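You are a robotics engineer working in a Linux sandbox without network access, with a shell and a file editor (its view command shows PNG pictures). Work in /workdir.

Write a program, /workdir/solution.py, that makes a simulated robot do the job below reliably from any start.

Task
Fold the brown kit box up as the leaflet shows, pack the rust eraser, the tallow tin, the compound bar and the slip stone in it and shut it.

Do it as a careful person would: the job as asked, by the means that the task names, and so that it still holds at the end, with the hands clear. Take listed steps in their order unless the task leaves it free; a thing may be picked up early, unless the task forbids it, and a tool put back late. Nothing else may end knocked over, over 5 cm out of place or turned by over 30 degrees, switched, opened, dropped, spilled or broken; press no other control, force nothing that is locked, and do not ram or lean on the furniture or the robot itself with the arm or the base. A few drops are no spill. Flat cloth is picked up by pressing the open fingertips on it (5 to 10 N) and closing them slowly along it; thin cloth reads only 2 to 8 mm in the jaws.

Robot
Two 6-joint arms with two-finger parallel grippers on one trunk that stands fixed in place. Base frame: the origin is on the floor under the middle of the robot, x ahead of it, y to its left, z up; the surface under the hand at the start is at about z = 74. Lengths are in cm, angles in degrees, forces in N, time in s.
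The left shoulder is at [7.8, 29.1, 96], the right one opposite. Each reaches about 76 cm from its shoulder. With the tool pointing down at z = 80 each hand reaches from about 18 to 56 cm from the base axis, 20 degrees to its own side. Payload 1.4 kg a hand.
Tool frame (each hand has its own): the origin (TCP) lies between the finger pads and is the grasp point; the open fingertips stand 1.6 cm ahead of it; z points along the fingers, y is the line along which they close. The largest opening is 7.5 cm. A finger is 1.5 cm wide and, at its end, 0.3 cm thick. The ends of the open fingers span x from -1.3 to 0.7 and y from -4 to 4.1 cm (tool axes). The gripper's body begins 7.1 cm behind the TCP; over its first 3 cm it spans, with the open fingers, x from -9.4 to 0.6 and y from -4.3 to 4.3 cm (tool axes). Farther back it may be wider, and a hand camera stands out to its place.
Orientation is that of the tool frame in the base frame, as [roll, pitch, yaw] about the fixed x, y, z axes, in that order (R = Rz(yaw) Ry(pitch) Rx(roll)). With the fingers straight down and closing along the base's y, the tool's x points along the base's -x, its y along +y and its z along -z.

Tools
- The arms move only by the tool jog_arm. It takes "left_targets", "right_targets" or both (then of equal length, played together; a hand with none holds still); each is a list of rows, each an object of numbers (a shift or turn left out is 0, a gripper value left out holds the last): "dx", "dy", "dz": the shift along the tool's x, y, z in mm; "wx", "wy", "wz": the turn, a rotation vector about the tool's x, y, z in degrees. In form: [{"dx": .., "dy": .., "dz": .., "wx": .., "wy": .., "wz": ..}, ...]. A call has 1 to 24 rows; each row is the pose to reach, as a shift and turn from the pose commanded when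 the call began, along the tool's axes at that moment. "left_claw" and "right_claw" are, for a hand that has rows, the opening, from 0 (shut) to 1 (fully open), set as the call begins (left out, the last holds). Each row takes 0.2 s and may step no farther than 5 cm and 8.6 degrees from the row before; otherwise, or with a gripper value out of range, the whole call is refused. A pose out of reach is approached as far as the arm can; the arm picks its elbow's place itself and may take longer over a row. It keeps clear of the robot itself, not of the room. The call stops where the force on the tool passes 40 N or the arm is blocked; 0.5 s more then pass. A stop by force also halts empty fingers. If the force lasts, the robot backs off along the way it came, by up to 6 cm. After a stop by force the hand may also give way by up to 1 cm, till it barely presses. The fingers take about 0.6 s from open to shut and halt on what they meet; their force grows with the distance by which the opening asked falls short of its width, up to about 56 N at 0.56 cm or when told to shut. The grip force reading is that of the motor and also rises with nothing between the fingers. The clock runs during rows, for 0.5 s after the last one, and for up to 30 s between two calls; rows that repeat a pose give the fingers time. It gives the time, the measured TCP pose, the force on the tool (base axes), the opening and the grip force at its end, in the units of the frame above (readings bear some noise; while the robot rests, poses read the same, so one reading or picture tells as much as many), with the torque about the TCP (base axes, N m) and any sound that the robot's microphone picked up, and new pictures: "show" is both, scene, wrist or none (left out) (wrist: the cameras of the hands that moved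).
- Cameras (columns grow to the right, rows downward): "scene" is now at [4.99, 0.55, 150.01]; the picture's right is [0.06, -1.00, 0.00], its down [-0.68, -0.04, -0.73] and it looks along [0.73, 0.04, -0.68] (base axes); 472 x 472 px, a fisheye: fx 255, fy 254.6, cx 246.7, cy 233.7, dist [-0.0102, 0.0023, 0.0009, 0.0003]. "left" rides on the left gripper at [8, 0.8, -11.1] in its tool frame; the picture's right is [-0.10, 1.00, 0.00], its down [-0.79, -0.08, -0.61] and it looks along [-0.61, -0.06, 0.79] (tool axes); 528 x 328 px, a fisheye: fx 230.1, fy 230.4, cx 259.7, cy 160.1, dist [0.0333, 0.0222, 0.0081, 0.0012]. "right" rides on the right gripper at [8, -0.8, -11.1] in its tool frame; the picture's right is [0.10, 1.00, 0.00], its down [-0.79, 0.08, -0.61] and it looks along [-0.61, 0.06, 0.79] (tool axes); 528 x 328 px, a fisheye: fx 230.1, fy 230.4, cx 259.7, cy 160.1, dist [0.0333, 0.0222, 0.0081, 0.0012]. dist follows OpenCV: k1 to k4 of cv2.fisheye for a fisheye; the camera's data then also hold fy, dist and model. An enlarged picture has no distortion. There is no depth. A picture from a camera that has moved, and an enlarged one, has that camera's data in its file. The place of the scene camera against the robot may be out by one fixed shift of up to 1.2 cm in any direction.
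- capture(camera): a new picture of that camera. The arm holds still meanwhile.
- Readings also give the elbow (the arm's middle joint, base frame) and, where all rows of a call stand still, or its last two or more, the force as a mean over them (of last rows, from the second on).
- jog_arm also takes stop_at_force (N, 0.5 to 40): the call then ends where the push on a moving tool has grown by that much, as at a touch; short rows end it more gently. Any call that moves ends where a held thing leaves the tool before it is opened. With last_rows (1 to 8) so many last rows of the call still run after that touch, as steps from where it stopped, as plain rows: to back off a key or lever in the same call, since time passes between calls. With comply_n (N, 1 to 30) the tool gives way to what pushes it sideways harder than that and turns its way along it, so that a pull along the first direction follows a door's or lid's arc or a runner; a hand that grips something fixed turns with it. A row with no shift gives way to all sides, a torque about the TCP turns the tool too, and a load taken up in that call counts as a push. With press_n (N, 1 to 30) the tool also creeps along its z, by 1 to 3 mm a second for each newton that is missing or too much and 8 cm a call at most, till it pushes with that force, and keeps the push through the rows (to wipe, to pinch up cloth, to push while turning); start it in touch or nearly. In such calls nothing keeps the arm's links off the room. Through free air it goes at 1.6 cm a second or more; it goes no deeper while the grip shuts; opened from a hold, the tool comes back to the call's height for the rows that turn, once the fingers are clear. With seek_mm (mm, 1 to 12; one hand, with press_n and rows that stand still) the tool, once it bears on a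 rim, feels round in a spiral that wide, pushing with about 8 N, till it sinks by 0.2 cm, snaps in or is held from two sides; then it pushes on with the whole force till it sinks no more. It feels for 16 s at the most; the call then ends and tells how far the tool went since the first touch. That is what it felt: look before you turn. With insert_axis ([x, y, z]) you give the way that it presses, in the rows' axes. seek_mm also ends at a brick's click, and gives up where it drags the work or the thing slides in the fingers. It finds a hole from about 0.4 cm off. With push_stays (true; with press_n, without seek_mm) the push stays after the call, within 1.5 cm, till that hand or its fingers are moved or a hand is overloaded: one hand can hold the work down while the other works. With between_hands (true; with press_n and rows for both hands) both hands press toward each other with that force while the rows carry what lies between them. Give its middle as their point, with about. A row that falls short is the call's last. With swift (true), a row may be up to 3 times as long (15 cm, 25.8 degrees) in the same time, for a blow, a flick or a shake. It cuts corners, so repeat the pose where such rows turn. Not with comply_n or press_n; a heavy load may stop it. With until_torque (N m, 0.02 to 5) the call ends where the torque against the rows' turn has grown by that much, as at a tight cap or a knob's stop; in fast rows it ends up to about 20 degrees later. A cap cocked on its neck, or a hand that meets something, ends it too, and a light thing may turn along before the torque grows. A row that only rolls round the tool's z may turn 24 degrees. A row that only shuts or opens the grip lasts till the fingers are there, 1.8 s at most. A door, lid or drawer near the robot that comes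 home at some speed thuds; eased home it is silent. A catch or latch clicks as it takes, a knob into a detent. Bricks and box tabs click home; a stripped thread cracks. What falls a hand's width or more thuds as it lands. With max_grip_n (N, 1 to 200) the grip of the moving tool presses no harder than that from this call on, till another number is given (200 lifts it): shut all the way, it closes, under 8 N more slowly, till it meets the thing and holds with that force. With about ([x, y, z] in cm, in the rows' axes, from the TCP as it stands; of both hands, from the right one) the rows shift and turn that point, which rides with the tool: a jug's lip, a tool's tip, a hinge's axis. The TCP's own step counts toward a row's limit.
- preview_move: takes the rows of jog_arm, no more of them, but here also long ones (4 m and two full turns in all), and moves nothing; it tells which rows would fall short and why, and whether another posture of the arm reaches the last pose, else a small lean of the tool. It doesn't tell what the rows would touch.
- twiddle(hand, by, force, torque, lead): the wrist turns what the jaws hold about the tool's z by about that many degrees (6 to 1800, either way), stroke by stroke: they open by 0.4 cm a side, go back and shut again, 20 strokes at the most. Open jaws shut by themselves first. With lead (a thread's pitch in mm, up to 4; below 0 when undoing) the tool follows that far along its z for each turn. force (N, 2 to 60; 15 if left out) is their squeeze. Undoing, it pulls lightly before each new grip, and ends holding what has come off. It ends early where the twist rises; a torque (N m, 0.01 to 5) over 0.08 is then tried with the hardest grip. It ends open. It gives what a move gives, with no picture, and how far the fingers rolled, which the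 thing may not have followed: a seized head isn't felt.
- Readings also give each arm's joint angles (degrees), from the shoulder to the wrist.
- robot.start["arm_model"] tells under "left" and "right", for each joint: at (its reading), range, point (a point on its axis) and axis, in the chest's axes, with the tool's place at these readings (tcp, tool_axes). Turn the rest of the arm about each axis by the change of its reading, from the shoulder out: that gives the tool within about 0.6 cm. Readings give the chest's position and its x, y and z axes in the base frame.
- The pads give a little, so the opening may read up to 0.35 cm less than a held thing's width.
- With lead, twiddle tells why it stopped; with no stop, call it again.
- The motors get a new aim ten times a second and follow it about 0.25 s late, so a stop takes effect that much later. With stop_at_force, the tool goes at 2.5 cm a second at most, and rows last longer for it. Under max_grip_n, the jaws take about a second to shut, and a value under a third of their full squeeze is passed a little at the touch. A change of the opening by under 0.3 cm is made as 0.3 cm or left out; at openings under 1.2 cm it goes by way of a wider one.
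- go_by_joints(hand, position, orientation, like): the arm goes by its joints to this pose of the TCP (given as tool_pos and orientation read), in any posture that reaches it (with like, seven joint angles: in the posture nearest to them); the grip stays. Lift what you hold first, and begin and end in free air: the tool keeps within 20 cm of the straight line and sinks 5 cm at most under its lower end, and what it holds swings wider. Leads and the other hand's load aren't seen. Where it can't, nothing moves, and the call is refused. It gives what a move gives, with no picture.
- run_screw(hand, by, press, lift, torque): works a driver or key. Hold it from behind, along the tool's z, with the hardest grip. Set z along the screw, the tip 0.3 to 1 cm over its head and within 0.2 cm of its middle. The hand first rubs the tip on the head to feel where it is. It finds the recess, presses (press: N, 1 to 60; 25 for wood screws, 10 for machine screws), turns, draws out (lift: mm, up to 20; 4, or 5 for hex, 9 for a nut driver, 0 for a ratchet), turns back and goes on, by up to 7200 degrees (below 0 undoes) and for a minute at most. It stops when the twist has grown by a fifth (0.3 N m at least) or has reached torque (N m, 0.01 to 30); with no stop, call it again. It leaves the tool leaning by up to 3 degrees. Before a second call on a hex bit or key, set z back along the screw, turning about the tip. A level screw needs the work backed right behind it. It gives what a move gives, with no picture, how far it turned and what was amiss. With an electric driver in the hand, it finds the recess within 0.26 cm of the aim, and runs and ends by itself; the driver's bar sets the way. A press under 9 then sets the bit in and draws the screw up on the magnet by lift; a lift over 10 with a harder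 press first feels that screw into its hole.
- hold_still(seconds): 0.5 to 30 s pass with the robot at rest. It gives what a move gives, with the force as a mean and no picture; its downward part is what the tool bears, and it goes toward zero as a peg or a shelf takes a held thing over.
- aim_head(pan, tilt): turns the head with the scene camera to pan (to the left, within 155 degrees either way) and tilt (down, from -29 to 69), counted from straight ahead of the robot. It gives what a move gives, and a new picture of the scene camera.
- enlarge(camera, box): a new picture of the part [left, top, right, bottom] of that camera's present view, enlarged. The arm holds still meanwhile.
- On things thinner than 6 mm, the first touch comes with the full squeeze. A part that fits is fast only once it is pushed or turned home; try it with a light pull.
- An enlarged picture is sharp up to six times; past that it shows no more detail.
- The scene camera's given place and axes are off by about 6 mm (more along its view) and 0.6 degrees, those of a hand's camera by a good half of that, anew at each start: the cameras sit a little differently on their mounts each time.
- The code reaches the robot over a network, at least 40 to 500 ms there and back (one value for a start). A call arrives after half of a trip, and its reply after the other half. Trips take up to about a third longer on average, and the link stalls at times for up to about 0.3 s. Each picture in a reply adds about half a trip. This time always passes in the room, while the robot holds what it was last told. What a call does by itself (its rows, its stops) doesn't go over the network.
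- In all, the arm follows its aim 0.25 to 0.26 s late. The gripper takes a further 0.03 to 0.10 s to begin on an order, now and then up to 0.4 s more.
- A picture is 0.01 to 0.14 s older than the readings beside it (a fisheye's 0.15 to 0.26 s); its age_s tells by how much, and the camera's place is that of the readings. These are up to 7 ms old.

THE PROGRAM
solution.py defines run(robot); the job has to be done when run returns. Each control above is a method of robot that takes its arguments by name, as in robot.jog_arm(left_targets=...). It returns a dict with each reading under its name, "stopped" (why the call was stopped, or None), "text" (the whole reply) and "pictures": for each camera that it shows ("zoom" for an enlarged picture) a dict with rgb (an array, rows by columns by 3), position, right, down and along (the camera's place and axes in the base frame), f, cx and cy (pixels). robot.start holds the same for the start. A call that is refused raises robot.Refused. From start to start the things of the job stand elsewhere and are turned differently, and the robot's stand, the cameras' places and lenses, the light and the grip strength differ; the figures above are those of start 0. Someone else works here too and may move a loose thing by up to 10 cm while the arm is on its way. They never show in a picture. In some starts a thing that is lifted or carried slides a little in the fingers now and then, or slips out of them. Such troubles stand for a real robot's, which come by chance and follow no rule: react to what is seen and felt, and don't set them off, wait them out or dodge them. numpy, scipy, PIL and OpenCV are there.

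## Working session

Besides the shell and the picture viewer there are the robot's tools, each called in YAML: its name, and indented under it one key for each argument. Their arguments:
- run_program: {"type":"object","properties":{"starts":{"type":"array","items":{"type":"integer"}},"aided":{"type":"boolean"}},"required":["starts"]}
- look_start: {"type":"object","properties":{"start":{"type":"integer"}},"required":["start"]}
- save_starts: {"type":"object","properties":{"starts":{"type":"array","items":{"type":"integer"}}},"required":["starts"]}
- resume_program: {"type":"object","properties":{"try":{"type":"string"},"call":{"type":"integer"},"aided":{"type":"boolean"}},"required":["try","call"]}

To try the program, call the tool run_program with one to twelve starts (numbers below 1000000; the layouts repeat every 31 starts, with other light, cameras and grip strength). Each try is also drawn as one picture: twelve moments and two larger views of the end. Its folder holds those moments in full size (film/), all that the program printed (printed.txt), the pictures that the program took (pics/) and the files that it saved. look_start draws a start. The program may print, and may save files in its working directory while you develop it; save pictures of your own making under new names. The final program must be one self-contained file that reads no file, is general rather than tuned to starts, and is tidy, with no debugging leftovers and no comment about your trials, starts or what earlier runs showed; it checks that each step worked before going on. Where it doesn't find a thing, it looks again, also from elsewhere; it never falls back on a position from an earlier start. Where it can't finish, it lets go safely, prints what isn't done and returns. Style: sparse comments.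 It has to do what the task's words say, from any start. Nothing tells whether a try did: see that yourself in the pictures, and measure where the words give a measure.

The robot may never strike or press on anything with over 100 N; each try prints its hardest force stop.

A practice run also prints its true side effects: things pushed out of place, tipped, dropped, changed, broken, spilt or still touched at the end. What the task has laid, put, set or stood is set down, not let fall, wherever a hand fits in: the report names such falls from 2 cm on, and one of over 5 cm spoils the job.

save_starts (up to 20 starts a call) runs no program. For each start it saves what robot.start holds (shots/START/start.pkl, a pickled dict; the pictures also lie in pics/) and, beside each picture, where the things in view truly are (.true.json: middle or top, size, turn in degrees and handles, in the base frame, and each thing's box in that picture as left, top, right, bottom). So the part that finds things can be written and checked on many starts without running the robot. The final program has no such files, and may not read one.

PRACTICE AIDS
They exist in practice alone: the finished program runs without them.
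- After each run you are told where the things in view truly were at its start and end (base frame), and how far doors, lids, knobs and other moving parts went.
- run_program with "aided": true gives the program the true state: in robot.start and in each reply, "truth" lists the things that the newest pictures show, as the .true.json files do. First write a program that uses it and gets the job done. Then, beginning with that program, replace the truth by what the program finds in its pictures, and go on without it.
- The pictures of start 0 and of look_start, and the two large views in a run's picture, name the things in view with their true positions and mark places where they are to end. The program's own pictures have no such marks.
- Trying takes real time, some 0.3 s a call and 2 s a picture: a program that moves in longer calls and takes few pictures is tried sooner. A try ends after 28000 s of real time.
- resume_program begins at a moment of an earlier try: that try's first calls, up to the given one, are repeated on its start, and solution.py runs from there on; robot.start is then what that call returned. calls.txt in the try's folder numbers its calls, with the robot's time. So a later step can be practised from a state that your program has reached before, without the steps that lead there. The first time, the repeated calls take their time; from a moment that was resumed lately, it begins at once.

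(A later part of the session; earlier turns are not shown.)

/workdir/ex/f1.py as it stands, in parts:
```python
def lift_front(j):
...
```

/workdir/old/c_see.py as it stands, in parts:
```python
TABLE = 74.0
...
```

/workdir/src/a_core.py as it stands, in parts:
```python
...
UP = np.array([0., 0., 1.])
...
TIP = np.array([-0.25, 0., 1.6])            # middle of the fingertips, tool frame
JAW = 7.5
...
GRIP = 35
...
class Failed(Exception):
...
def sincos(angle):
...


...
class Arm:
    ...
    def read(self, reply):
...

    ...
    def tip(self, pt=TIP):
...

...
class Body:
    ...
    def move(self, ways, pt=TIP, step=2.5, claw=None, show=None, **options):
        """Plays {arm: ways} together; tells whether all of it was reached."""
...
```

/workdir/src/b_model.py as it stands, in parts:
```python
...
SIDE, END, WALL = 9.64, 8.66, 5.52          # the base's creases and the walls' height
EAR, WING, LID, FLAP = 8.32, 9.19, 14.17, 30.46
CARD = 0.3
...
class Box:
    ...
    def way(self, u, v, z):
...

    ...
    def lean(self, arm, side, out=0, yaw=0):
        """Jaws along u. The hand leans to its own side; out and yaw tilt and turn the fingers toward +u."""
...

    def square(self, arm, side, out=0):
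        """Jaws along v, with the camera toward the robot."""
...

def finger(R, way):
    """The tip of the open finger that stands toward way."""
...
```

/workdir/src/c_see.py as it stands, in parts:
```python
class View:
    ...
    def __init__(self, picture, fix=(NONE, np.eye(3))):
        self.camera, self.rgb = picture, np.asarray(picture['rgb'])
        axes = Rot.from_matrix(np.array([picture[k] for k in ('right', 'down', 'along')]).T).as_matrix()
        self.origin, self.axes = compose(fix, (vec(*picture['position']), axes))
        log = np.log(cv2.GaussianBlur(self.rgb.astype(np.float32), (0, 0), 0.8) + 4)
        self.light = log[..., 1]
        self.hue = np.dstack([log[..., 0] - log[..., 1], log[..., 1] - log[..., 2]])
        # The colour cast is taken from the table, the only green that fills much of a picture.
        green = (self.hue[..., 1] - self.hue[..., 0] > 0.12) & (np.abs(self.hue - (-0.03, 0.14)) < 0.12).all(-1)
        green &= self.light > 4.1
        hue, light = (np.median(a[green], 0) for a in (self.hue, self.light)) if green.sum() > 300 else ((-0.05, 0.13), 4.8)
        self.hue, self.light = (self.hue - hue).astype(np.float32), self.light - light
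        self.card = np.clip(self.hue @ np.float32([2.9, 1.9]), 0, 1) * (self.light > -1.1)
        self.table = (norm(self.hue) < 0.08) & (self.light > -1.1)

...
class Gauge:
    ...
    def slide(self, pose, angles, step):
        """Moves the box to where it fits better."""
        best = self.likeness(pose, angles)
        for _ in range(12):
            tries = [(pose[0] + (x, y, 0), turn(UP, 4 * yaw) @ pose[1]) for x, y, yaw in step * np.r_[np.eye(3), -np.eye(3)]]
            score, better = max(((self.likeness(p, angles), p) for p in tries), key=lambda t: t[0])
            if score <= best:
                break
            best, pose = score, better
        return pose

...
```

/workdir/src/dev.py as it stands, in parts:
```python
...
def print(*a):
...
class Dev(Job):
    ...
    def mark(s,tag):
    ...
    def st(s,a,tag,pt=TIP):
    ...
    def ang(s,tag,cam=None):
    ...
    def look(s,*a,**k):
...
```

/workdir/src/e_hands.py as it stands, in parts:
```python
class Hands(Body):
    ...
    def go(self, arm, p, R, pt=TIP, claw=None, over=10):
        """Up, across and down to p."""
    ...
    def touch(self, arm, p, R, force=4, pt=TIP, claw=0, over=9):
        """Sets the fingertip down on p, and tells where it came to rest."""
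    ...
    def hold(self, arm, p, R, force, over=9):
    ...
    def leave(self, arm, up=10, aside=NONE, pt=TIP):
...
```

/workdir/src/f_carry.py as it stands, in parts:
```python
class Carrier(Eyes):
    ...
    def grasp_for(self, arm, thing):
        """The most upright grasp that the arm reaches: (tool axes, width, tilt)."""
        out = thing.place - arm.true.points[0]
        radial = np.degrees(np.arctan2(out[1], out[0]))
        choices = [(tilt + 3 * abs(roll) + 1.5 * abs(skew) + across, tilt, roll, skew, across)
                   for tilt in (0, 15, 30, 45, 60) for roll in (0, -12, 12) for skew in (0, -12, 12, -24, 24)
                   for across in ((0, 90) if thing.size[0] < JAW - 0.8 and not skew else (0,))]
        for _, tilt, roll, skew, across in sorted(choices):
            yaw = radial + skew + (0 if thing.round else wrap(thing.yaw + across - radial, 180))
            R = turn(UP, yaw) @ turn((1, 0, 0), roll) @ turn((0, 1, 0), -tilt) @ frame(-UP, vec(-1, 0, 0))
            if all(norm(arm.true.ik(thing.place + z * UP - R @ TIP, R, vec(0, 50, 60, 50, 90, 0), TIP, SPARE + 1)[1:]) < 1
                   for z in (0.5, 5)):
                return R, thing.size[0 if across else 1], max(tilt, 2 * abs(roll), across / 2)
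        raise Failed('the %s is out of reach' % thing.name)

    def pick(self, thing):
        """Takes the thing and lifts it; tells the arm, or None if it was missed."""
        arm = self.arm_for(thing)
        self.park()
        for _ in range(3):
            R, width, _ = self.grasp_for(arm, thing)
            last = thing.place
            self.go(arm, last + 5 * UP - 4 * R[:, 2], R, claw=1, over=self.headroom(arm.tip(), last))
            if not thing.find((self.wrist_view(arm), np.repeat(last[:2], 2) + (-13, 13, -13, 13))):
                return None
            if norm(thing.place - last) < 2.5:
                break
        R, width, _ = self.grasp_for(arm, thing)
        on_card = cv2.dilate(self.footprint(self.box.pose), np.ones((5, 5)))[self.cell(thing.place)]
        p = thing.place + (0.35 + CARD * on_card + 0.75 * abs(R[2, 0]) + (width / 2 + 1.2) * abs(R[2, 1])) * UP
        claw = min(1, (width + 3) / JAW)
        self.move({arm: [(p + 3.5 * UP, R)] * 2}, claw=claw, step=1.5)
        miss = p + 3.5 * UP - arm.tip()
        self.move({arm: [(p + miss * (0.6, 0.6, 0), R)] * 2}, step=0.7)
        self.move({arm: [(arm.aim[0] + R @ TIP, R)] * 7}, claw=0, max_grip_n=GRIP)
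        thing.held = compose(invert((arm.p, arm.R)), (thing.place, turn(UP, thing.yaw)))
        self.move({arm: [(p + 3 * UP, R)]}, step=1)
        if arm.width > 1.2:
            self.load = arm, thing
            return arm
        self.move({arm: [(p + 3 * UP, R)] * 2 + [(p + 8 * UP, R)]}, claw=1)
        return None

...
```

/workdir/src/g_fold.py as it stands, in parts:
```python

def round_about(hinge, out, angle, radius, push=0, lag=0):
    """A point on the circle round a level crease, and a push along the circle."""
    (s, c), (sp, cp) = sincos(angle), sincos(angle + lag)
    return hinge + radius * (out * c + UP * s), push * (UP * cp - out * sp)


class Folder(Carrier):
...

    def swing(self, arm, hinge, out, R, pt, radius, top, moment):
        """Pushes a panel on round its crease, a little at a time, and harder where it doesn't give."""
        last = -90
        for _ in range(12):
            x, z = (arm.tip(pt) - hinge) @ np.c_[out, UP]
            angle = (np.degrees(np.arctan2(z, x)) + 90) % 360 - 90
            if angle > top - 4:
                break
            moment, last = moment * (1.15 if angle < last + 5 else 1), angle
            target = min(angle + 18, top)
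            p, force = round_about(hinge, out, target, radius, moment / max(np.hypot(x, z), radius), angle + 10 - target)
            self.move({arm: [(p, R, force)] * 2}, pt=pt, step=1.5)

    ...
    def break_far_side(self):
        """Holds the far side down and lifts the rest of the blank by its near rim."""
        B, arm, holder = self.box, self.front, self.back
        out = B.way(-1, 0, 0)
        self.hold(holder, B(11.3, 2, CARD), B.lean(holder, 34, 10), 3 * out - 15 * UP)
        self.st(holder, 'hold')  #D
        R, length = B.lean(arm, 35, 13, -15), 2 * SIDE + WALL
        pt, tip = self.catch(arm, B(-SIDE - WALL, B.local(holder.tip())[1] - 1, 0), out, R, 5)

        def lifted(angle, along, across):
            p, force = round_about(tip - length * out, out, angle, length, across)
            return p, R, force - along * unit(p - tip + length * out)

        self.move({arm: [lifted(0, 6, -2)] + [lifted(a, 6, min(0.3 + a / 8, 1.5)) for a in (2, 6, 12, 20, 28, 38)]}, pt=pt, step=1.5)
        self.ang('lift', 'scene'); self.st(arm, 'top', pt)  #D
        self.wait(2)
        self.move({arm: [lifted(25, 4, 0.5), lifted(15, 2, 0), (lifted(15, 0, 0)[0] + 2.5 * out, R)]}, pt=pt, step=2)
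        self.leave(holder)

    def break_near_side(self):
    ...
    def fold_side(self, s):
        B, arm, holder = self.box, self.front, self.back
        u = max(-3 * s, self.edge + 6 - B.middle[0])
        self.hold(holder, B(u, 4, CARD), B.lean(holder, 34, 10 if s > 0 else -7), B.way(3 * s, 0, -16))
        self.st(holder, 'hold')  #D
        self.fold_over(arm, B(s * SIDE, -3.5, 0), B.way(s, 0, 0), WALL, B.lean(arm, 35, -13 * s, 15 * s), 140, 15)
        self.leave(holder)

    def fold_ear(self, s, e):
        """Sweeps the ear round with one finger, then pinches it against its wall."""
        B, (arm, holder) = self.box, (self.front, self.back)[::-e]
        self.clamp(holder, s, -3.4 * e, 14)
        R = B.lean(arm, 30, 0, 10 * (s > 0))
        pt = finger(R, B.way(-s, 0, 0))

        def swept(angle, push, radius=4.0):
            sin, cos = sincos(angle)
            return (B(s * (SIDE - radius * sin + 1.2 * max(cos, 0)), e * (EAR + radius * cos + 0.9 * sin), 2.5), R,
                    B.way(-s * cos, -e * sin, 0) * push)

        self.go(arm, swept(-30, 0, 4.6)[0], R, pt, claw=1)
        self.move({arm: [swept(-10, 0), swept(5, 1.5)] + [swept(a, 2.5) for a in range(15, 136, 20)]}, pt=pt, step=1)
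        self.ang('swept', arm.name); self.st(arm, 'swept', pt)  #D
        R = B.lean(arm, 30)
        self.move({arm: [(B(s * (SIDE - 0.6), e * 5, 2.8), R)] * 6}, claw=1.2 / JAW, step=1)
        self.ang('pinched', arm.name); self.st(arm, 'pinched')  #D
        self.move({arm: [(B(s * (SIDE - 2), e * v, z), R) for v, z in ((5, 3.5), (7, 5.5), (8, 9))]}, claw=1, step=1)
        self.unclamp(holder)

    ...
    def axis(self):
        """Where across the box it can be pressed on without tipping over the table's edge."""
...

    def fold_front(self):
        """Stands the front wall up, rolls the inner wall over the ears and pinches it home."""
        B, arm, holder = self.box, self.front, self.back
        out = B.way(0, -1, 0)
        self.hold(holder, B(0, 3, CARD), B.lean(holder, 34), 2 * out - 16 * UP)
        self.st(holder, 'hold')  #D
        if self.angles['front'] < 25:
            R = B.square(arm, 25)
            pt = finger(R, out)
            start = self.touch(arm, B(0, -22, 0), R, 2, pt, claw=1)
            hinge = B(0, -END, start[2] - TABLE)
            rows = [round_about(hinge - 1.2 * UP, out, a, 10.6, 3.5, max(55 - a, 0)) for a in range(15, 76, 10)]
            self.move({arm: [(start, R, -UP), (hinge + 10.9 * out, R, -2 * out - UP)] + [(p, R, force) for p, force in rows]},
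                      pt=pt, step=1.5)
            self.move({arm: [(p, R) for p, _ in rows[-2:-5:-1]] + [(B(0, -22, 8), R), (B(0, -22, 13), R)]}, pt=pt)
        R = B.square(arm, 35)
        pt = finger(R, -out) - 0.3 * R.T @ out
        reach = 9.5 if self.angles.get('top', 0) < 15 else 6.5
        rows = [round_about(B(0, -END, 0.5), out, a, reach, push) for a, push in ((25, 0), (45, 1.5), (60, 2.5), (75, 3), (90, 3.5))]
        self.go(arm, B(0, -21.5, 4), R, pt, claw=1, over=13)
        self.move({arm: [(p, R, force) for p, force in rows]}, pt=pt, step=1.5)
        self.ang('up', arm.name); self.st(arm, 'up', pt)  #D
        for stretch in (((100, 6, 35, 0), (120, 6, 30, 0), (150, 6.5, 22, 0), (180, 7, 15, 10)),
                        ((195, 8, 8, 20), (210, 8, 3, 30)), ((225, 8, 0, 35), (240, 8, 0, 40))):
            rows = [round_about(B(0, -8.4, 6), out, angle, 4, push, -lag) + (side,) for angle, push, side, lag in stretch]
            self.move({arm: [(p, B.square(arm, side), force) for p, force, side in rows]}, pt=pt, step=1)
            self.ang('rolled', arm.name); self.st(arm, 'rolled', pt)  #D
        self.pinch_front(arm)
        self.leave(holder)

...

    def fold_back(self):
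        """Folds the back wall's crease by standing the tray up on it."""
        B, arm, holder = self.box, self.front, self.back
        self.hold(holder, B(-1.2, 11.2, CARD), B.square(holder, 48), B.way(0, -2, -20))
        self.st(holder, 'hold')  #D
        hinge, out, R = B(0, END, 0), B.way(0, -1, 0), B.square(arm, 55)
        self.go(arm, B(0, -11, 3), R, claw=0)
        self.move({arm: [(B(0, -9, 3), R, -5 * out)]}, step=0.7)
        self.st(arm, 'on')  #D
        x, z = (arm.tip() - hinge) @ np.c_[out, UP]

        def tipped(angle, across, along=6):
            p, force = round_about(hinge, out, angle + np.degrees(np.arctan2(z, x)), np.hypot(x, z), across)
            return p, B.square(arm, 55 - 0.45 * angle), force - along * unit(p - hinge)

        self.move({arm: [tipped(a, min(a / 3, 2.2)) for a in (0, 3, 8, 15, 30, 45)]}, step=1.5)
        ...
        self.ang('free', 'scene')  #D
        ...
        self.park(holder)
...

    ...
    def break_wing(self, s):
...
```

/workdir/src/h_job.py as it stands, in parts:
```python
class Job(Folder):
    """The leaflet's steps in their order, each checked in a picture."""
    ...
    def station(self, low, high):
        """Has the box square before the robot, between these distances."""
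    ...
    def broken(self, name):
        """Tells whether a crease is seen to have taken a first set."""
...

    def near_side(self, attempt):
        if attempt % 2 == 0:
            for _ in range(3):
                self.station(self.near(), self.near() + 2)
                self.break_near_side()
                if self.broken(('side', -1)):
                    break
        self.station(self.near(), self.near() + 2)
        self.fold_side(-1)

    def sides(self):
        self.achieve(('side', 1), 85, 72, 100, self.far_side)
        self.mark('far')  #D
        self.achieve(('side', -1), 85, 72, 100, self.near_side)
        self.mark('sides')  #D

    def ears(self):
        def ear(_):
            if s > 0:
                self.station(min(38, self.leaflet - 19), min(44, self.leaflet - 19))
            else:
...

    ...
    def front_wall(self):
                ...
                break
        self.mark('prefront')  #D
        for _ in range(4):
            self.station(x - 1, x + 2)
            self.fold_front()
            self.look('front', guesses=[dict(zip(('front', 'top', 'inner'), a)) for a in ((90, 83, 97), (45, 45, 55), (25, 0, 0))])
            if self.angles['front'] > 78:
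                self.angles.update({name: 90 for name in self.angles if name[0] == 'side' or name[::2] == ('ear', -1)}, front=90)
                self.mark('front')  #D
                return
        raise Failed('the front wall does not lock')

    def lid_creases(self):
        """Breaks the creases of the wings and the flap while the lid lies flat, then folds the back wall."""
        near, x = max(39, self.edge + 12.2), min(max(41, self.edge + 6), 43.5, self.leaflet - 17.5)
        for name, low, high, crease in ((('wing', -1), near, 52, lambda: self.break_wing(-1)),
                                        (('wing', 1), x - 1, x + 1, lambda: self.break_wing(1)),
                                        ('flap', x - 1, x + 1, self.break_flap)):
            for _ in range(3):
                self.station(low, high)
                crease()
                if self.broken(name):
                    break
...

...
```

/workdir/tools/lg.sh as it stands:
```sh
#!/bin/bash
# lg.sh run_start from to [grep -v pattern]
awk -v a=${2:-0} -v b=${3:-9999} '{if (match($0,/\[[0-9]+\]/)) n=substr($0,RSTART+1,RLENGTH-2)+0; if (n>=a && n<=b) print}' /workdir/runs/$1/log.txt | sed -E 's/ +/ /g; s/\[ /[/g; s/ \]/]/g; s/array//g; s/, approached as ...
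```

resume_program:
  try: "062_start1"
  call: 230
  aided: true

```text
start 1: the program ran to its end; ended at 545 s after 17 calls; force stops 0; side effects: care box is still touched; picture: runs/063_start1/film.png
truly, at the start (base frame, cm): brown kit box middle [43.0, -5.8, 74.1], turned 5.0 degrees; rust eraser middle [28.8, 29.8, 75.0], turned -16.0 degrees; brown kit box inside top [43.0, -5.7, 74.3], turned 5.0 degrees; tallow tin middle [32.6, -39.8, 75.0], turned 162.0 degrees; compound bar middle [45.7, 39.8, 75.0], turned -84.0 degrees; slip stone middle [56.1, -33.9, 74.9], turned 162.0 degrees; brown kit box left front ear middle [31.7, -18.2, 74.1], turned to -0.0 degrees (shut 90.0, open 0.0); brown kit box left side middle [30.7, -7.0, 74.1], turned to 0.0 degrees (shut 90.0, open 0.0); brown kit box left back ear middle [29.6, 4.2, 74.1], turned to 0.0 degrees (shut 90.0, open 0.0); brown kit box left lid wing middle [29.6, 15.7, 74.1], turned to 0.0 degrees (shut 90.0, open 0.0); brown kit box front wall middle [44.1, -17.2, 74.1], turned to -0.0 degrees (shut 90.0, open 0.0); brown kit box wall top middle [44.4, -20.3, 74.1], turned to -0.0 degrees (shut 90.0, open 0.0); brown kit box inner wall middle [44.7, -23.3, 74.1], turned to -0.0 degrees (shut 90.0, open 0.0); brown kit box back wall middle [41.9, 5.5, 74.1], turned to -0.0 degrees (shut 90.0, open 0.0); brown kit box lid middle [40.9, 16.4, 74.1], turned to 0.0 degrees (shut 90.0, open 0.0); brown kit box lid flap middle [39.9, 26.8, 74.1], turned to 0.0 degrees (shut 90.0, open 0.0)
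truly, at the end (base frame, cm): brown kit box middle [41.9, -6.7, 74.1], turned -1.0 degrees; rust eraser middle [32.6, 38.7, 75.0], turned 18.0 degrees; brown kit box inside top [41.9, -6.5, 74.3], turned -1.0 degrees; tallow tin middle [32.6, -39.8, 75.0], turned 162.0 degrees; compound bar middle [45.7, 39.8, 75.0], turned -84.0 degrees; slip stone middle [56.1, -33.9, 74.9], turned 162.0 degrees; brown kit box front wall middle [41.8, -15.4, 76.9], turned to 89.6 degrees (shut 90.0, open 0.0); brown kit box inner wall middle [41.8, -14.7, 77.1], turned to 99.1 degrees (shut 90.0, open 0.0); brown kit box wall top middle [41.8, -15.0, 79.7], turned to 80.0 degrees (shut 90.0, open 0.0); brown kit box left front ear middle [35.0, -14.9, 77.0], turned to 89.6 degrees (shut 90.0, open 0.0); brown kit box back wall middle [42.1, 4.7, 74.1], turned to 0.1 degrees (shut 90.0, open 0.0); brown kit box right front ear middle [48.5, -15.1, 77.0], turned to 89.6 degrees (shut 90.0, open 0.0); brown kit box left back ear middle [35.3, 1.7, 77.0], turned to 90.3 degrees (shut 90.0, open 0.0); brown kit box right back ear middle [48.8, 1.5, 77.0], turned to 90.9 degrees (shut 90.0, open 0.0); brown kit box left side middle [32.2, -6.5, 76.9], turned to 88.8 degrees (shut 90.0, open 0.0); brown kit box right side middle [51.6, -6.9, 76.9], turned to 88.8 degrees (shut 90.0, open 0.0)
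truly, parts that move: brown kit box left front ear turns from 90 (shut) to 0 (open) degrees: -0 at the start, -0 to 112 on the way, 89.6 at the end; brown kit box left side turns from 90 (shut) to 0 (open) degrees: 0 at the start, 0 to 89.6 on the way, 88.8 at the end; brown kit box left back ear turns from 90 (shut) to 0 (open) degrees: 0 at the start, 0 to 90.4 on the way, 90.3 at the end; brown kit box left lid wing turns from 90 (shut) to 0 (open) degrees: 0 at the start, 0 to 4.1 on the way, 4.1 at the end; brown kit box front wall turns from 90 (shut) to 0 (open) degrees: -0 at the start, -0 to 92.4 on the way, 89.6 at the end; brown kit box wall top turns from 90 (shut) to 0 (open) degrees: -0 at the start, -0 to 93.6 on the way, 80 at the end; brown kit box inner wall turns from 90 (shut) to 0 (open) degrees: -0 at the start, -0 to 110.3 on the way, 99.1 at the end; brown kit box back wall turns from 90 (shut) to 0 (open) degrees: -0 at the start, -0.1 to 0.4 on the way, 0.1 at the end
```

```bash
cd /workdir && tools/lg.sh $(ls runs | tail -1) 226
```

```text
[232] 2.4: inner 64 | 41.9 -6.7 -1 
[232] 2.4 r at [-0 -8.1 2.2] off [-0 0.1 0.7] F [-0.3 -0.4 -4.2] w 2.41
[234] grip 35: inner 74, top 90 | 41.9 -6.7 -1 
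[234] grip 35 r at [-0.1 -8.2 2.4] off [-0.1 -0.2 0.1] F [-0.4 -0.2 -1.3] w 1.94
[236] grip 200: inner 96, front 90, top 74 | 41.9 -6.7 -1 
[236] grip 200 r at [-0 -8.4 2.4] off [0 -0.1 0.1] F [-0.4 -0.1 -1] w 1.51
[238] push 35: inner 110, top 70 | 41.9 -6.7 -1 
[238] push 35 r at [-0.1 -8.8 2] off [-0.1 -0.4 -0.4] F [-0.4 0.2 -25.5] w 0.86
[240] push 22: inner 102, top 78 | 41.9 -6.7 -1 
[240] push 22 r at [-0 -9 1.9] off [0.1 -0.2 -0.1] F [-0.2 0.1 -25.5] w 0.9
 SOUND 241 click, click
[242] push 16: inner 100, top 80 | 41.9 -6.7 -1 
[242] push 16 r at [0 -9 1.8] off [0 -0 -0.1] F [-0.2 -0.1 -22] w 0.9
[244] push 8: | 41.9 -6.7 -1 
[244] push 8 r at [0 -9 1.9] off [0 0 0.1] F [-0.4 -0.1 -10.7] w 0.94
[247] open: inner 99 | 41.9 -6.7 -1 
[247] open r at [-0.2 -9.1 2.1] off [-0.2 -0.1 0] F [-0.2 -0.1 -0.5] w 2.23
```

```bash
cd /workdir && tools/lg.sh 058_start5 201 345 | head -70
```

```text
[201] look (50.7 -6.1 -2) q=0.99 side-=79: side- 80 | 50.7 -6.7 -2 
MARK sides 201
[204] clamp l at [-10.1 3.1 1.6] off [-0.2 0.1 0.1] F [0 -0.4 -15.2] w 0.21
[207] swept: ear-- 146, side- 85 | 50.7 -6.6 0 
[207] swept r at [-7.5 -5.5 2.5] off [-0.7 0.7 0] F [-0.4 0.4 -0.7] w 7.47
[209] pinched: ear-- 172 | 50.9 -6.4 1 
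[209] pinched r at [-9.5 -5.1 2.8] off [-0.5 -0.1 0] F [0.6 0.4 -0.8] w 1.05
[214] look (50.8 -5.9 0) q=0.99 ear--=91: ear-- 89, side- 80 | 50.8 -6.5 0 
[220] look (45.8 -6.0 -0) q=0.93 : | 45.7 -6.6 0 
[226] look (44.7 -6.0 -0) q=0.92 : | 44.6 -6.6 0 
[229] clamp l at [9.6 3.1 1.4] off [-0.3 0 -0.1] F [-0.4 0.1 -13.5] w 0.21
[232] swept: side+ 98, ear+- 19, top 1 | 44.9 -7.0 2 
[232] swept r at [10.3 -7.7 3.6] off [3.5 -1.5 1.1] F [-1.7 4.4 -2.2] w 7.48
[234] pinched: | 44.8 -6.9 1 
[234] pinched r at [10.9 -6 3.7] off [1.9 -1 0.9] F [-1.4 1.8 -1.8] w 1.22
[239] look (44.4 -7.2 2) q=0.89 ear+-=7: ear+- 5 | 44.3 -7.8 3 
[242] clamp l at [9.5 3.4 1.3] off [-0.2 0.3 -0.1] F [-0.2 -0.2 -13.4] w 0.21
[245] swept: ear+- 16 | 44.4 -8.1 4 
[245] swept r at [10.4 -6.9 3.7] off [3.6 -0.8 1.2] F [-1.7 3.1 -1.3] w 7.48
[247] pinched: | 44.4 -8.1 4 
[247] pinched r at [10.7 -5.6 3.6] off [1.6 -0.6 0.8] F [-1.4 1.3 -1.1] w 1.21
[252] look (44.0 -8.4 5) q=0.92 ear+-=6: ear+- 5 | 43.9 -9.0 5 
[258] look (44.0 -6.5 2) q=0.88 : | 44.0 -7.1 2 
[261] clamp l at [9.5 3.5 1.7] off [-0.3 0.2 -0.1] F [-0.2 -0.1 -13.9] w 0.21
[264] swept: ear+- 17 | 44.2 -7.3 3 
[264] swept r at [10.3 -7.6 3.7] off [3.5 -1.4 1.2] F [-1.9 4.2 -2.5] w 7.46
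[266] pinched: | 44.2 -7.3 3 
[266] pinched r at [10.7 -5.6 3.8] off [1.7 -0.6 1] F [-1.5 1.4 -2.3] w 1.14
[271] look (43.6 -7.7 5) q=0.90 ear+-=4: ear+- 5 | 43.5 -8.3 5 
[274] clamp l at [9.5 3.7 1.1] off [-0.1 0.2 -0.1] F [-0.4 -0.2 -14.3] w 0.21
[277] swept: ear+- 160, side+ 88 | 43.0 -8.0 2 
[277] swept r at [7.7 -5.8 3] off [0.9 0.3 0.5] F [0.7 1.2 -0.7] w 7.5
[279] pinched: ear+- 165 | 43.0 -8.0 2 
[279] pinched r at [8.5 -5.3 2.7] off [-0.5 -0.3 -0.1] F [0.2 0.5 -0.8] w 1.25
[284] look (43.1 -7.5 3) q=0.84 ear+-=88: ear+- 88 | 43.0 -8.1 3 
[287] clamp r at [9.4 -3.6 0.8] off [-0.1 -0.2 0.1] F [0.1 0.5 -14.7] w 0.23
[290] swept: ear++ 146 | 42.8 -8.3 4 
[290] swept l at [7.6 5.4 3.2] off [0.8 -0.7 0.7] F [-0.2 -0.7 -1] w 7.5
[292] pinched: ear++ 166 | 42.8 -8.3 4 
[292] pinched l at [9.2 5.2 3.1] off [0.2 0.2 0.3] F [-1.3 -0.1 -2.3] w 1.21
[297] look (42.9 -7.8 4) q=0.88 ear++=93: | 42.8 -8.4 4 
[306] look (48.2 -6.3 3) q=0.96 : | 48.2 -6.9 3 
[312] look (48.8 -6.0 1) q=0.97 : | 48.9 -6.6 2 
[315] clamp r at [-9.7 -3.7 1.5] off [-0.1 -0.1 0.3] F [0.8 1.3 -16.5] w 0.23
[318] swept: ear-+ 150, side- 86, ear++ 90, side+ 81 | 49.3 -7.0 -1 
[318] swept l at [-7.4 5.4 2.9] off [-0.6 -0.7 0.4] F [-1 -0.9 -1.9] w 7.49
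[320] pinched: ear-+ 165 | 49.3 -7.0 0 
[320] pinched l at [-8.8 5.1 3] off [0.3 0.1 0.2] F [-1.1 -0.2 -0.8] w 1.2
[325] look (49.3 -6.3 -1) q=0.98 ear-+=92: side- 81, ear-+ 90 | 49.3 -7.0 0 
MARK ears 325
[331] look (48.1 -6.1 -1) q=0.97 : | 48.1 -6.7 0 
[334] hold r at [-0.2 -11.1 0.5] off [-0 -0.3 -0.2] F [-0.1 0.4 -14.5] w 0.0
[336] clamp l at [-9.7 3.7 1.9] off [-0 -0.3 0.4] F [-0.3 -0.2 -1.1] w 0.21
[338] tilt: front 34, side- 85, back -2 | 48.1 -8.2 0 tilt 34
[338] top l at [-9.7 0.5 8.9] off [-0.1 -0 0.5] F [-0.6 -1 -0.4] w 0.21
[345] look (48.0 -6.1 -0) q=0.96 front=7: front 8, side- 81, back 0 | 48.1 -6.7 0 
MARK prefront 345
```

```bash
cd /workdir && rm -rf /tmp/src_bak3 && cp -r src /tmp/src_bak3 && python3 - <<'EOF'
import re
p='src/g_fold.py'; s=open(p).read()
s=s.replace('''def round_about(hinge, out, angle, radius, push=0, lag=0):
    """A point on the circle round a level crease, and a push along the circle."""
    (s, c), (sp, cp) = sincos(angle), sincos(angle + lag)
    return hinge + radius * (out * c + UP * s), push * (UP * cp - out * sp)
''','''def round_about(hinge, out, angle, radius, push=0, lag=0, up=UP):
    """A point on the circle round a crease, from out toward up, and a push along the circle."""
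    (s, c), (sp, cp) = sincos(angle), sincos(angle + lag)
    return hinge + radius * (out * c + up * s), push * (up * cp - out * sp)
''')
s=s.replace('''    def swing(self, arm, hinge, out, R, pt, radius, top, moment):''','''    def swing(self, arm, hinge, out, R, pt, radius, top, moment, up=UP):''')
s=s.replace('''        for _ in range(12):
            x, z = (arm.tip(pt) - hinge) @ np.c_[out, UP]''','''        for _ in range(15):
            x, z = (arm.tip(pt) - hinge) @ np.c_[out, up]''')
s=s.replace('''moment / max(np.hypot(x, z), radius), angle + 10 - target)''','''moment / max(np.hypot(x, z), radius), angle + 10 - target, up)''')
s=s.replace('''R, length = B.lean(arm, 35, 13, -15), 2 * SIDE + WALL''','''R, length = B.lean(arm, 35, 13 if B.middle[0] > 39.5 else 8, -15), 2 * SIDE + WALL''')
s=s.replace('''15 * s), 140, 15)''','''15 * s), 145, 10)''')
a=s.index('''        pt = finger(R, B.way(-s, 0, 0))

        def swept'''); b=s.index("        self.ang('swept'")
s=s[:a]+'''        hinge, out, inward = B(s * (SIDE + 0.2), e * EAR, 2.5), B.way(0, e, 0), B.way(-s, 0, 0)
        pt = finger(R, inward)
        self.go(arm, round_about(hinge, out, -35, 4.8, up=inward)[0], R, pt, claw=1)
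        self.swing(arm, hinge, out, R, pt, 4, 130, 11, inward)
'''+s[b:]
a=s.index('    def fold_front(self):'); b=s.index('    def fold_back(self):')
s=s[:a]+'''    def lift_front(self, arm):
        """Lifts the flat front wall by its rim; it stays up by a third."""
        B = self.box
        out, R = B.way(0, -1, 0), B.square(arm, 25)
        pt = finger(R, out)
        start = self.touch(arm, B(0, -22, 0), R, 2, pt, claw=1)
        hinge = B(0, -END, start[2] - TABLE)
        rows = [round_about(hinge - 1.2 * UP, out, a, 10.6, 3.5, max(55 - a, 0)) for a in range(15, 76, 10)]
        self.move({arm: [(start, R, -UP), (hinge + 10.9 * out, R, -2 * out - UP)] + [(p, R, force) for p, force in rows]},
                  pt=pt, step=1.5)
        self.move({arm: [(p, R) for p, _ in rows[-2:-5:-1]] + [(B(0, -22, 8), R), (B(0, -22, 13), R)]}, pt=pt)

    def roll_front(self, arm):
        """Stands the front wall up and rolls the inner wall over the ears, pushing near the creases so that both fold."""
        B = self.box
        out, R = B.way(0, -1, 0), B.square(arm, 35)
        pt = finger(R, -out) - 0.3 * R.T @ out
        rows = [round_about(B(0, -END, 0.5), out, a, 8.3, push) for a, push in ((20, 0), (45, 1.5), (60, 2.5), (75, 3), (90, 3.5))]
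        self.go(arm, B(0, -21.5, 3.5), R, pt, claw=1, over=13)
        self.move({arm: [(p, R, force) for p, force in rows]}, pt=pt, step=1.5)
        self.ang('up', arm.name); self.st(arm, 'up', pt)  #D
        for angle, v, radius, push, lag, side in (
                (100, -8.4, 2.8, 8, 0, 35), (120, -8.4, 2.8, 9, 0, 30), (150, -8.6, 2.8, 9, 0, 22), (170, -9, 2.8, 9, 0, 15),
                (185, -9.3, 2.8, 10, 0, 12), (200, -9.2, 3, 10, -20, 8), (215, -8.8, 3.3, 10, -30, 3), (232, -8.5, 3.8, 9, -35, 0)):
            p, force = round_about(B(0, v, 6), out, angle, radius, push, lag)
            self.move({arm: [(p, B.square(arm, side), force)] * 2}, pt=pt, step=1)
            if angle > 180: self.ang('rolled', arm.name); self.st(arm, 'rolled', pt)  #D

    def regain_front(self, arm):
        """Takes the front wall, which has sprung open, between the jaws and closes them on it."""
        B = self.box
        out, R = B.way(0, -1, 0), B.square(arm, 55)
        self.go(arm, B(0, -18, 3.3), R, finger(R, out), claw=1, over=13)
        for width, side, down in ((JAW, 55, 0), (5.8, 48, 1), (4.6, 36, 4), (3.6, 15, 6), (2.8, 0, 5)):
            R = B.square(arm, side)
            pt = TIP + (finger(R, out) - TIP) * width / JAW
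            self.move({arm: [(B(0, -9.3, 3), R, B.way(0, 2.5, -down))] * 2}, pt=pt, claw=width / JAW, step=1)
            self.ang('regain', arm.name); self.st(arm, 'regain', pt)  #D

    def pinch_front(self, arm):
        """Squeezes the inner wall's tabs along the floor to their slots; as the grip eases, a push draws them in."""
        B = self.box
        R = B.square(arm, 0)
        for width in (2.2, 2.6, 3):
            self.move({arm: [(B(0, -8.2, 1.7), R, -4 * UP)] * 4}, claw=width / JAW, step=1, max_grip_n=200)
            for _ in range(3):
                if arm.width > 1.05:
                    self.move({arm: [(arm.tip(), R, -3 * UP)] * 10}, claw=0)
                    self.ang('shut', arm.name); self.st(arm, 'shut')  #D
            if arm.width < 1.05:
                break
        for grip, force in ((30, 27), (22, 26), (16, 22), (11, 16)) * 2:
            if 'click' not in self.heard:
                self.move({arm: [(arm.tip(), R, -force * UP)] * 6}, claw=0, max_grip_n=grip)
                self.ang('pinched', arm.name); self.st(arm, 'pinch')  #D
        p = arm.tip()
        self.move({arm: [(p, R, -5 * UP), (p, R)]})
        self.move({arm: [(p, R)] * 3}, claw=1, max_grip_n=200)
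        if 'click' not in self.heard:
            self.move({arm: [(p + B.way(0, -1, 3), R), (p + B.way(0, -1.5, 6), R)]}, step=1.5)
        self.move({arm: [(arm.aim[0] + R @ TIP + 10 * UP, R)]})
        self.ang('released', arm.name)  #D

    def fold_front(self):
        B, arm, holder = self.box, self.front, self.back
        self.hold(holder, B(0, 3, CARD), B.lean(holder, 34), B.way(0, -3, -16))
        self.st(holder, 'hold')  #D
        if self.angles.get('top', 0) > 15:
            self.regain_front(arm)
        else:
            if self.angles['front'] < 25:
                self.lift_front(arm)
            self.roll_front(arm)
        self.pinch_front(arm)
        self.leave(holder)

    def press_front(self):
        """Presses on the standing front wall's top."""
        B, arm = self.box, self.front
        top, R = B(self.axis(), -8.35, WALL + CARD), B.lean(arm, 0, 8)
        self.go(arm, top + 1.5 * UP, R, claw=0)
        top += (top - arm.tip()) * (0.7, 0.7, 0)
        self.move({arm: [(top, R, -4 * UP)]}, step=0.5)
        self.st(arm, 'on top')  #D
        for force in (18, 30):
            if arm.tip()[2] > TABLE + 4.6 and 'click' not in self.heard:
                self.move({arm: [(arm.tip(), R, -force * UP)] * 3}, step=1.5)
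                self.ang('pressed', arm.name); self.st(arm, 'pressed')  #D
        self.leave(arm)

'''+s[b:]
open(p,'w').write(s)

p='src/h_job.py'; s=open(p).read()
a=s.index('''        self.mark('prefront')'''); b=s.index('    def lid_creases')
s=s[:a]+'''        self.mark('prefront')  #D
        self.lock_front(x)

    def lock_front(self, x):
        self.heard = ''
        for _ in range(6):
            if self.angles['front'] > 78:
                self.press_front()
            else:
                self.station(x - 1, x + 2)
                self.heard = ''
                self.fold_front()
            self.look('front', guesses=[dict(zip(('front', 'top', 'inner'), a))
                                        for a in ((90, 83, 97), (50, 45, 55), (30, 25, 25), (25, 0, 0))])
            if self.angles['front'] > 78 and 'click' in self.heard:
                self.angles.update({name: 90 for name in self.angles if name[0] == 'side' or name[::2] == ('ear', -1)}, front=90)
                self.mark('front')  #D
                return
        raise Failed('the front wall does not lock')

'''+s[b:]
a=s.index('    def near_side'); b=s.index('    def sides')
s=s[:a]+'''    def near_side(self, attempt):
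        """Where the near side can stand out over the table's edge, a finger gets under it as it is."""
        if self.edge > 28:
            self.station(max(39.5, self.edge + 7), self.edge + 12)
        else:
            x = min(max(41, self.edge + 14.5), self.leaflet - 17)
            for _ in range(3 * (attempt % 2 == 0)):
                self.station(x, x + 2)
                self.break_near_side()
                if self.broken(('side', -1)):
                    break
            self.station(x, x + 2)
        self.fold_side(-1)

'''+s[b:]
s=s.replace("85, 72, 100, self.far_side","85, 78, 100, self.far_side").replace("85, 72, 100, self.near_side","85, 78, 100, self.near_side")
s=s.replace("min(44, self.leaflet - 19))","min(43, self.leaflet - 19))")
s=s.replace('''        for name, low, high, crease in ((('wing', -1), near, 52, lambda: self.break_wing(-1)),
                                        (('wing', 1), x - 1, x + 1, lambda: self.break_wing(1)),
                                        ('flap', x - 1, x + 1, self.break_flap)):
            for _ in range(3):''','''        creases = [(('wing', 1), x - 1, x + 1, lambda: self.break_wing(1)), ('flap', x - 1, x + 1, self.break_flap)]
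        if self.edge < 26.25:
            creases.insert(0, (('wing', -1), near, 45, lambda: self.break_wing(-1)))
        for name, low, high, crease in creases:
            for _ in range(3):''')
s=s.replace("near, x = max(39, self.edge + 12.2), min(","near, x = min(max(39, self.edge + 14), self.leaflet - 16), min(")
open(p,'w').write(s)

p='src/f_carry.py'; s=open(p).read()
s=s.replace("for tilt in (0, 15, 30, 45, 60) for roll in (0, -12, 12)","for tilt in (0, 15, 30, 42, 50) for roll in (0, -12, 12, -20, 20)")
s=s.replace('''        self.move({arm: [(arm.aim[0] + R @ TIP, R)] * 7}, claw=0, max_grip_n=GRIP)
''','''        self.move({arm: [(arm.aim[0] + R @ TIP, R)] * 7}, claw=0, max_grip_n=GRIP)
''')
s=s.replace("        if arm.width > 1.2:\n            self.load = arm, thing","        if 1.2 < arm.width < claw * JAW - 0.4:\n            self.load = arm, thing")
open(p,'w').write(s)

p='src/c_see.py'; s=open(p).read()
s=s.replace("self.card = np.clip(self.hue @ np.float32([2.9, 1.9]), 0, 1) * (self.light > -1.1)","self.card = np.clip(np.minimum(self.hue @ np.float32([2.9, 1.9]), 8 * self.hue[..., 1] + 0.05), 0, 1) * (self.light > -1.1)")
open(p,'w').write(s)
EOF
cat > ex/f4.py <<'EOF'

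def run(robot):
    j=Job(robot)
    j.look('front', guesses=[dict(zip(('front', 'top', 'inner'), a)) for a in ((90, 83, 97), (50, 45, 55), (30, 25, 25), (25, 0, 0))])
    print(j.angles)
    j.lock_front(41)
EOF
python3 tools/mk.py ex/f4.py @058_start1:prefront
```

```text
/workdir/runs/058_start1/mark_prefront_201.pkl
```

resume_program:
  try: "058_start1"
  call: 237
  aided: true

```text
start 1: the program crashed; ended at 942 s after 247 calls; force stops 0; side effects: none; picture: runs/064_start1/film.png
truly, at the start (base frame, cm): brown kit box middle [43.0, -5.8, 74.1], turned 5.0 degrees; rust eraser middle [28.8, 29.8, 75.0], turned -16.0 degrees; brown kit box inside top [43.0, -5.7, 74.3], turned 5.0 degrees; tallow tin middle [32.6, -39.8, 75.0], turned 162.0 degrees; compound bar middle [45.7, 39.8, 75.0], turned -84.0 degrees; slip stone middle [56.1, -33.9, 74.9], turned 162.0 degrees; brown kit box left front ear middle [31.7, -18.2, 74.1], turned to -0.0 degrees (shut 90.0, open 0.0); brown kit box left side middle [30.7, -7.0, 74.1], turned to 0.0 degrees (shut 90.0, open 0.0); brown kit box left back ear middle [29.6, 4.2, 74.1], turned to 0.0 degrees (shut 90.0, open 0.0); brown kit box left lid wing middle [29.6, 15.7, 74.1], turned to 0.0 degrees (shut 90.0, open 0.0); brown kit box front wall middle [44.1, -17.2, 74.1], turned to -0.0 degrees (shut 90.0, open 0.0); brown kit box wall top middle [44.4, -20.3, 74.1], turned to -0.0 degrees (shut 90.0, open 0.0); brown kit box inner wall middle [44.7, -23.3, 74.1], turned to -0.0 degrees (shut 90.0, open 0.0); brown kit box back wall middle [41.9, 5.5, 74.1], turned to -0.0 degrees (shut 90.0, open 0.0); brown kit box lid middle [40.9, 16.4, 74.1], turned to 0.0 degrees (shut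 90.0, open 0.0); brown kit box lid flap middle [39.9, 26.8, 74.1], turned to 0.0 degrees (shut 90.0, open 0.0)
truly, at the end (base frame, cm): brown kit box middle [42.1, -8.3, 74.1], turned -1.0 degrees; rust eraser middle [32.6, 38.7, 75.0], turned 18.0 degrees; brown kit box inside top [42.1, -8.1, 74.3], turned -1.0 degrees; tallow tin middle [32.6, -39.8, 75.0], turned 162.0 degrees; compound bar middle [45.7, 39.8, 75.0], turned -84.0 degrees; slip stone middle [56.1, -33.9, 74.9], turned 162.0 degrees; brown kit box wall top middle [42.0, -20.4, 78.8], turned to 34.0 degrees (shut 90.0, open 0.0); brown kit box inner wall middle [42.0, -17.9, 80.1], turned to 73.1 degrees (shut 90.0, open 0.0); brown kit box left front ear middle [35.0, -16.6, 77.2], turned to 88.5 degrees (shut 90.0, open 0.0); brown kit box lid flap middle [42.5, 24.5, 74.2], turned to 0.1 degrees (shut 90.0, open 0.0); brown kit box front wall middle [42.0, -18.7, 76.3], turned to 51.6 degrees (shut 90.0, open 0.0); brown kit box left lid wing middle [31.1, 14.5, 74.3], turned to 3.8 degrees (shut 90.0, open 0.0); brown kit box right front ear middle [49.1, -16.8, 77.2], turned to 88.2 degrees (shut 90.0, open 0.0); brown kit box left side middle [32.2, -8.2, 76.9], turned to 83.7 degrees (shut 90.0, open 0.0); brown kit box lid middle [42.4, 14.0, 74.1], turned to 0.0 degrees (shut 90.0, open 0.0); post cap middle [31.5, 70.0, 74.8], turned -90.0 degrees
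truly, parts that move: brown kit box left front ear turns from 90 (shut) to 0 (open) degrees: -0 at the start, -0 to 103.1 on the way, 88.5 at the end; brown kit box left side turns from 90 (shut) to 0 (open) degrees: 0 at the start, 0 to 89.9 on the way, 83.7 at the end; brown kit box left back ear turns from 90 (shut) to 0 (open) degrees: 0 at the start, 0 to 90.4 on the way, 89.5 at the end; brown kit box left lid wing turns from 90 (shut) to 0 (open) degrees: 0 at the start, 0 to 4.1 on the way, 3.8 at the end; brown kit box front wall turns from 90 (shut) to 0 (open) degrees: -0 at the start, -0 to 91.6 on the way, 51.6 at the end; brown kit box wall top turns from 90 (shut) to 0 (open) degrees: -0 at the start, -0 to 61.4 on the way, 34 at the end; brown kit box inner wall turns from 90 (shut) to 0 (open) degrees: -0 at the start, -0 to 122 on the way, 73.1 at the end; brown kit box back wall turns from 90 (shut) to 0 (open) degrees: -0 at the start, -0.4 to 0.2 on the way, -0 at the end
Traceback (most recent call last):
  File "solution.py", line 1612, in run
    j.lock_front(41)
    ~~~~~~~~~~~~^^^^
  File "solution.py", line 1446, in lock_front
    raise Failed('the front wall does not lock')
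<run_path>.Failed: the front wall does not lock
```

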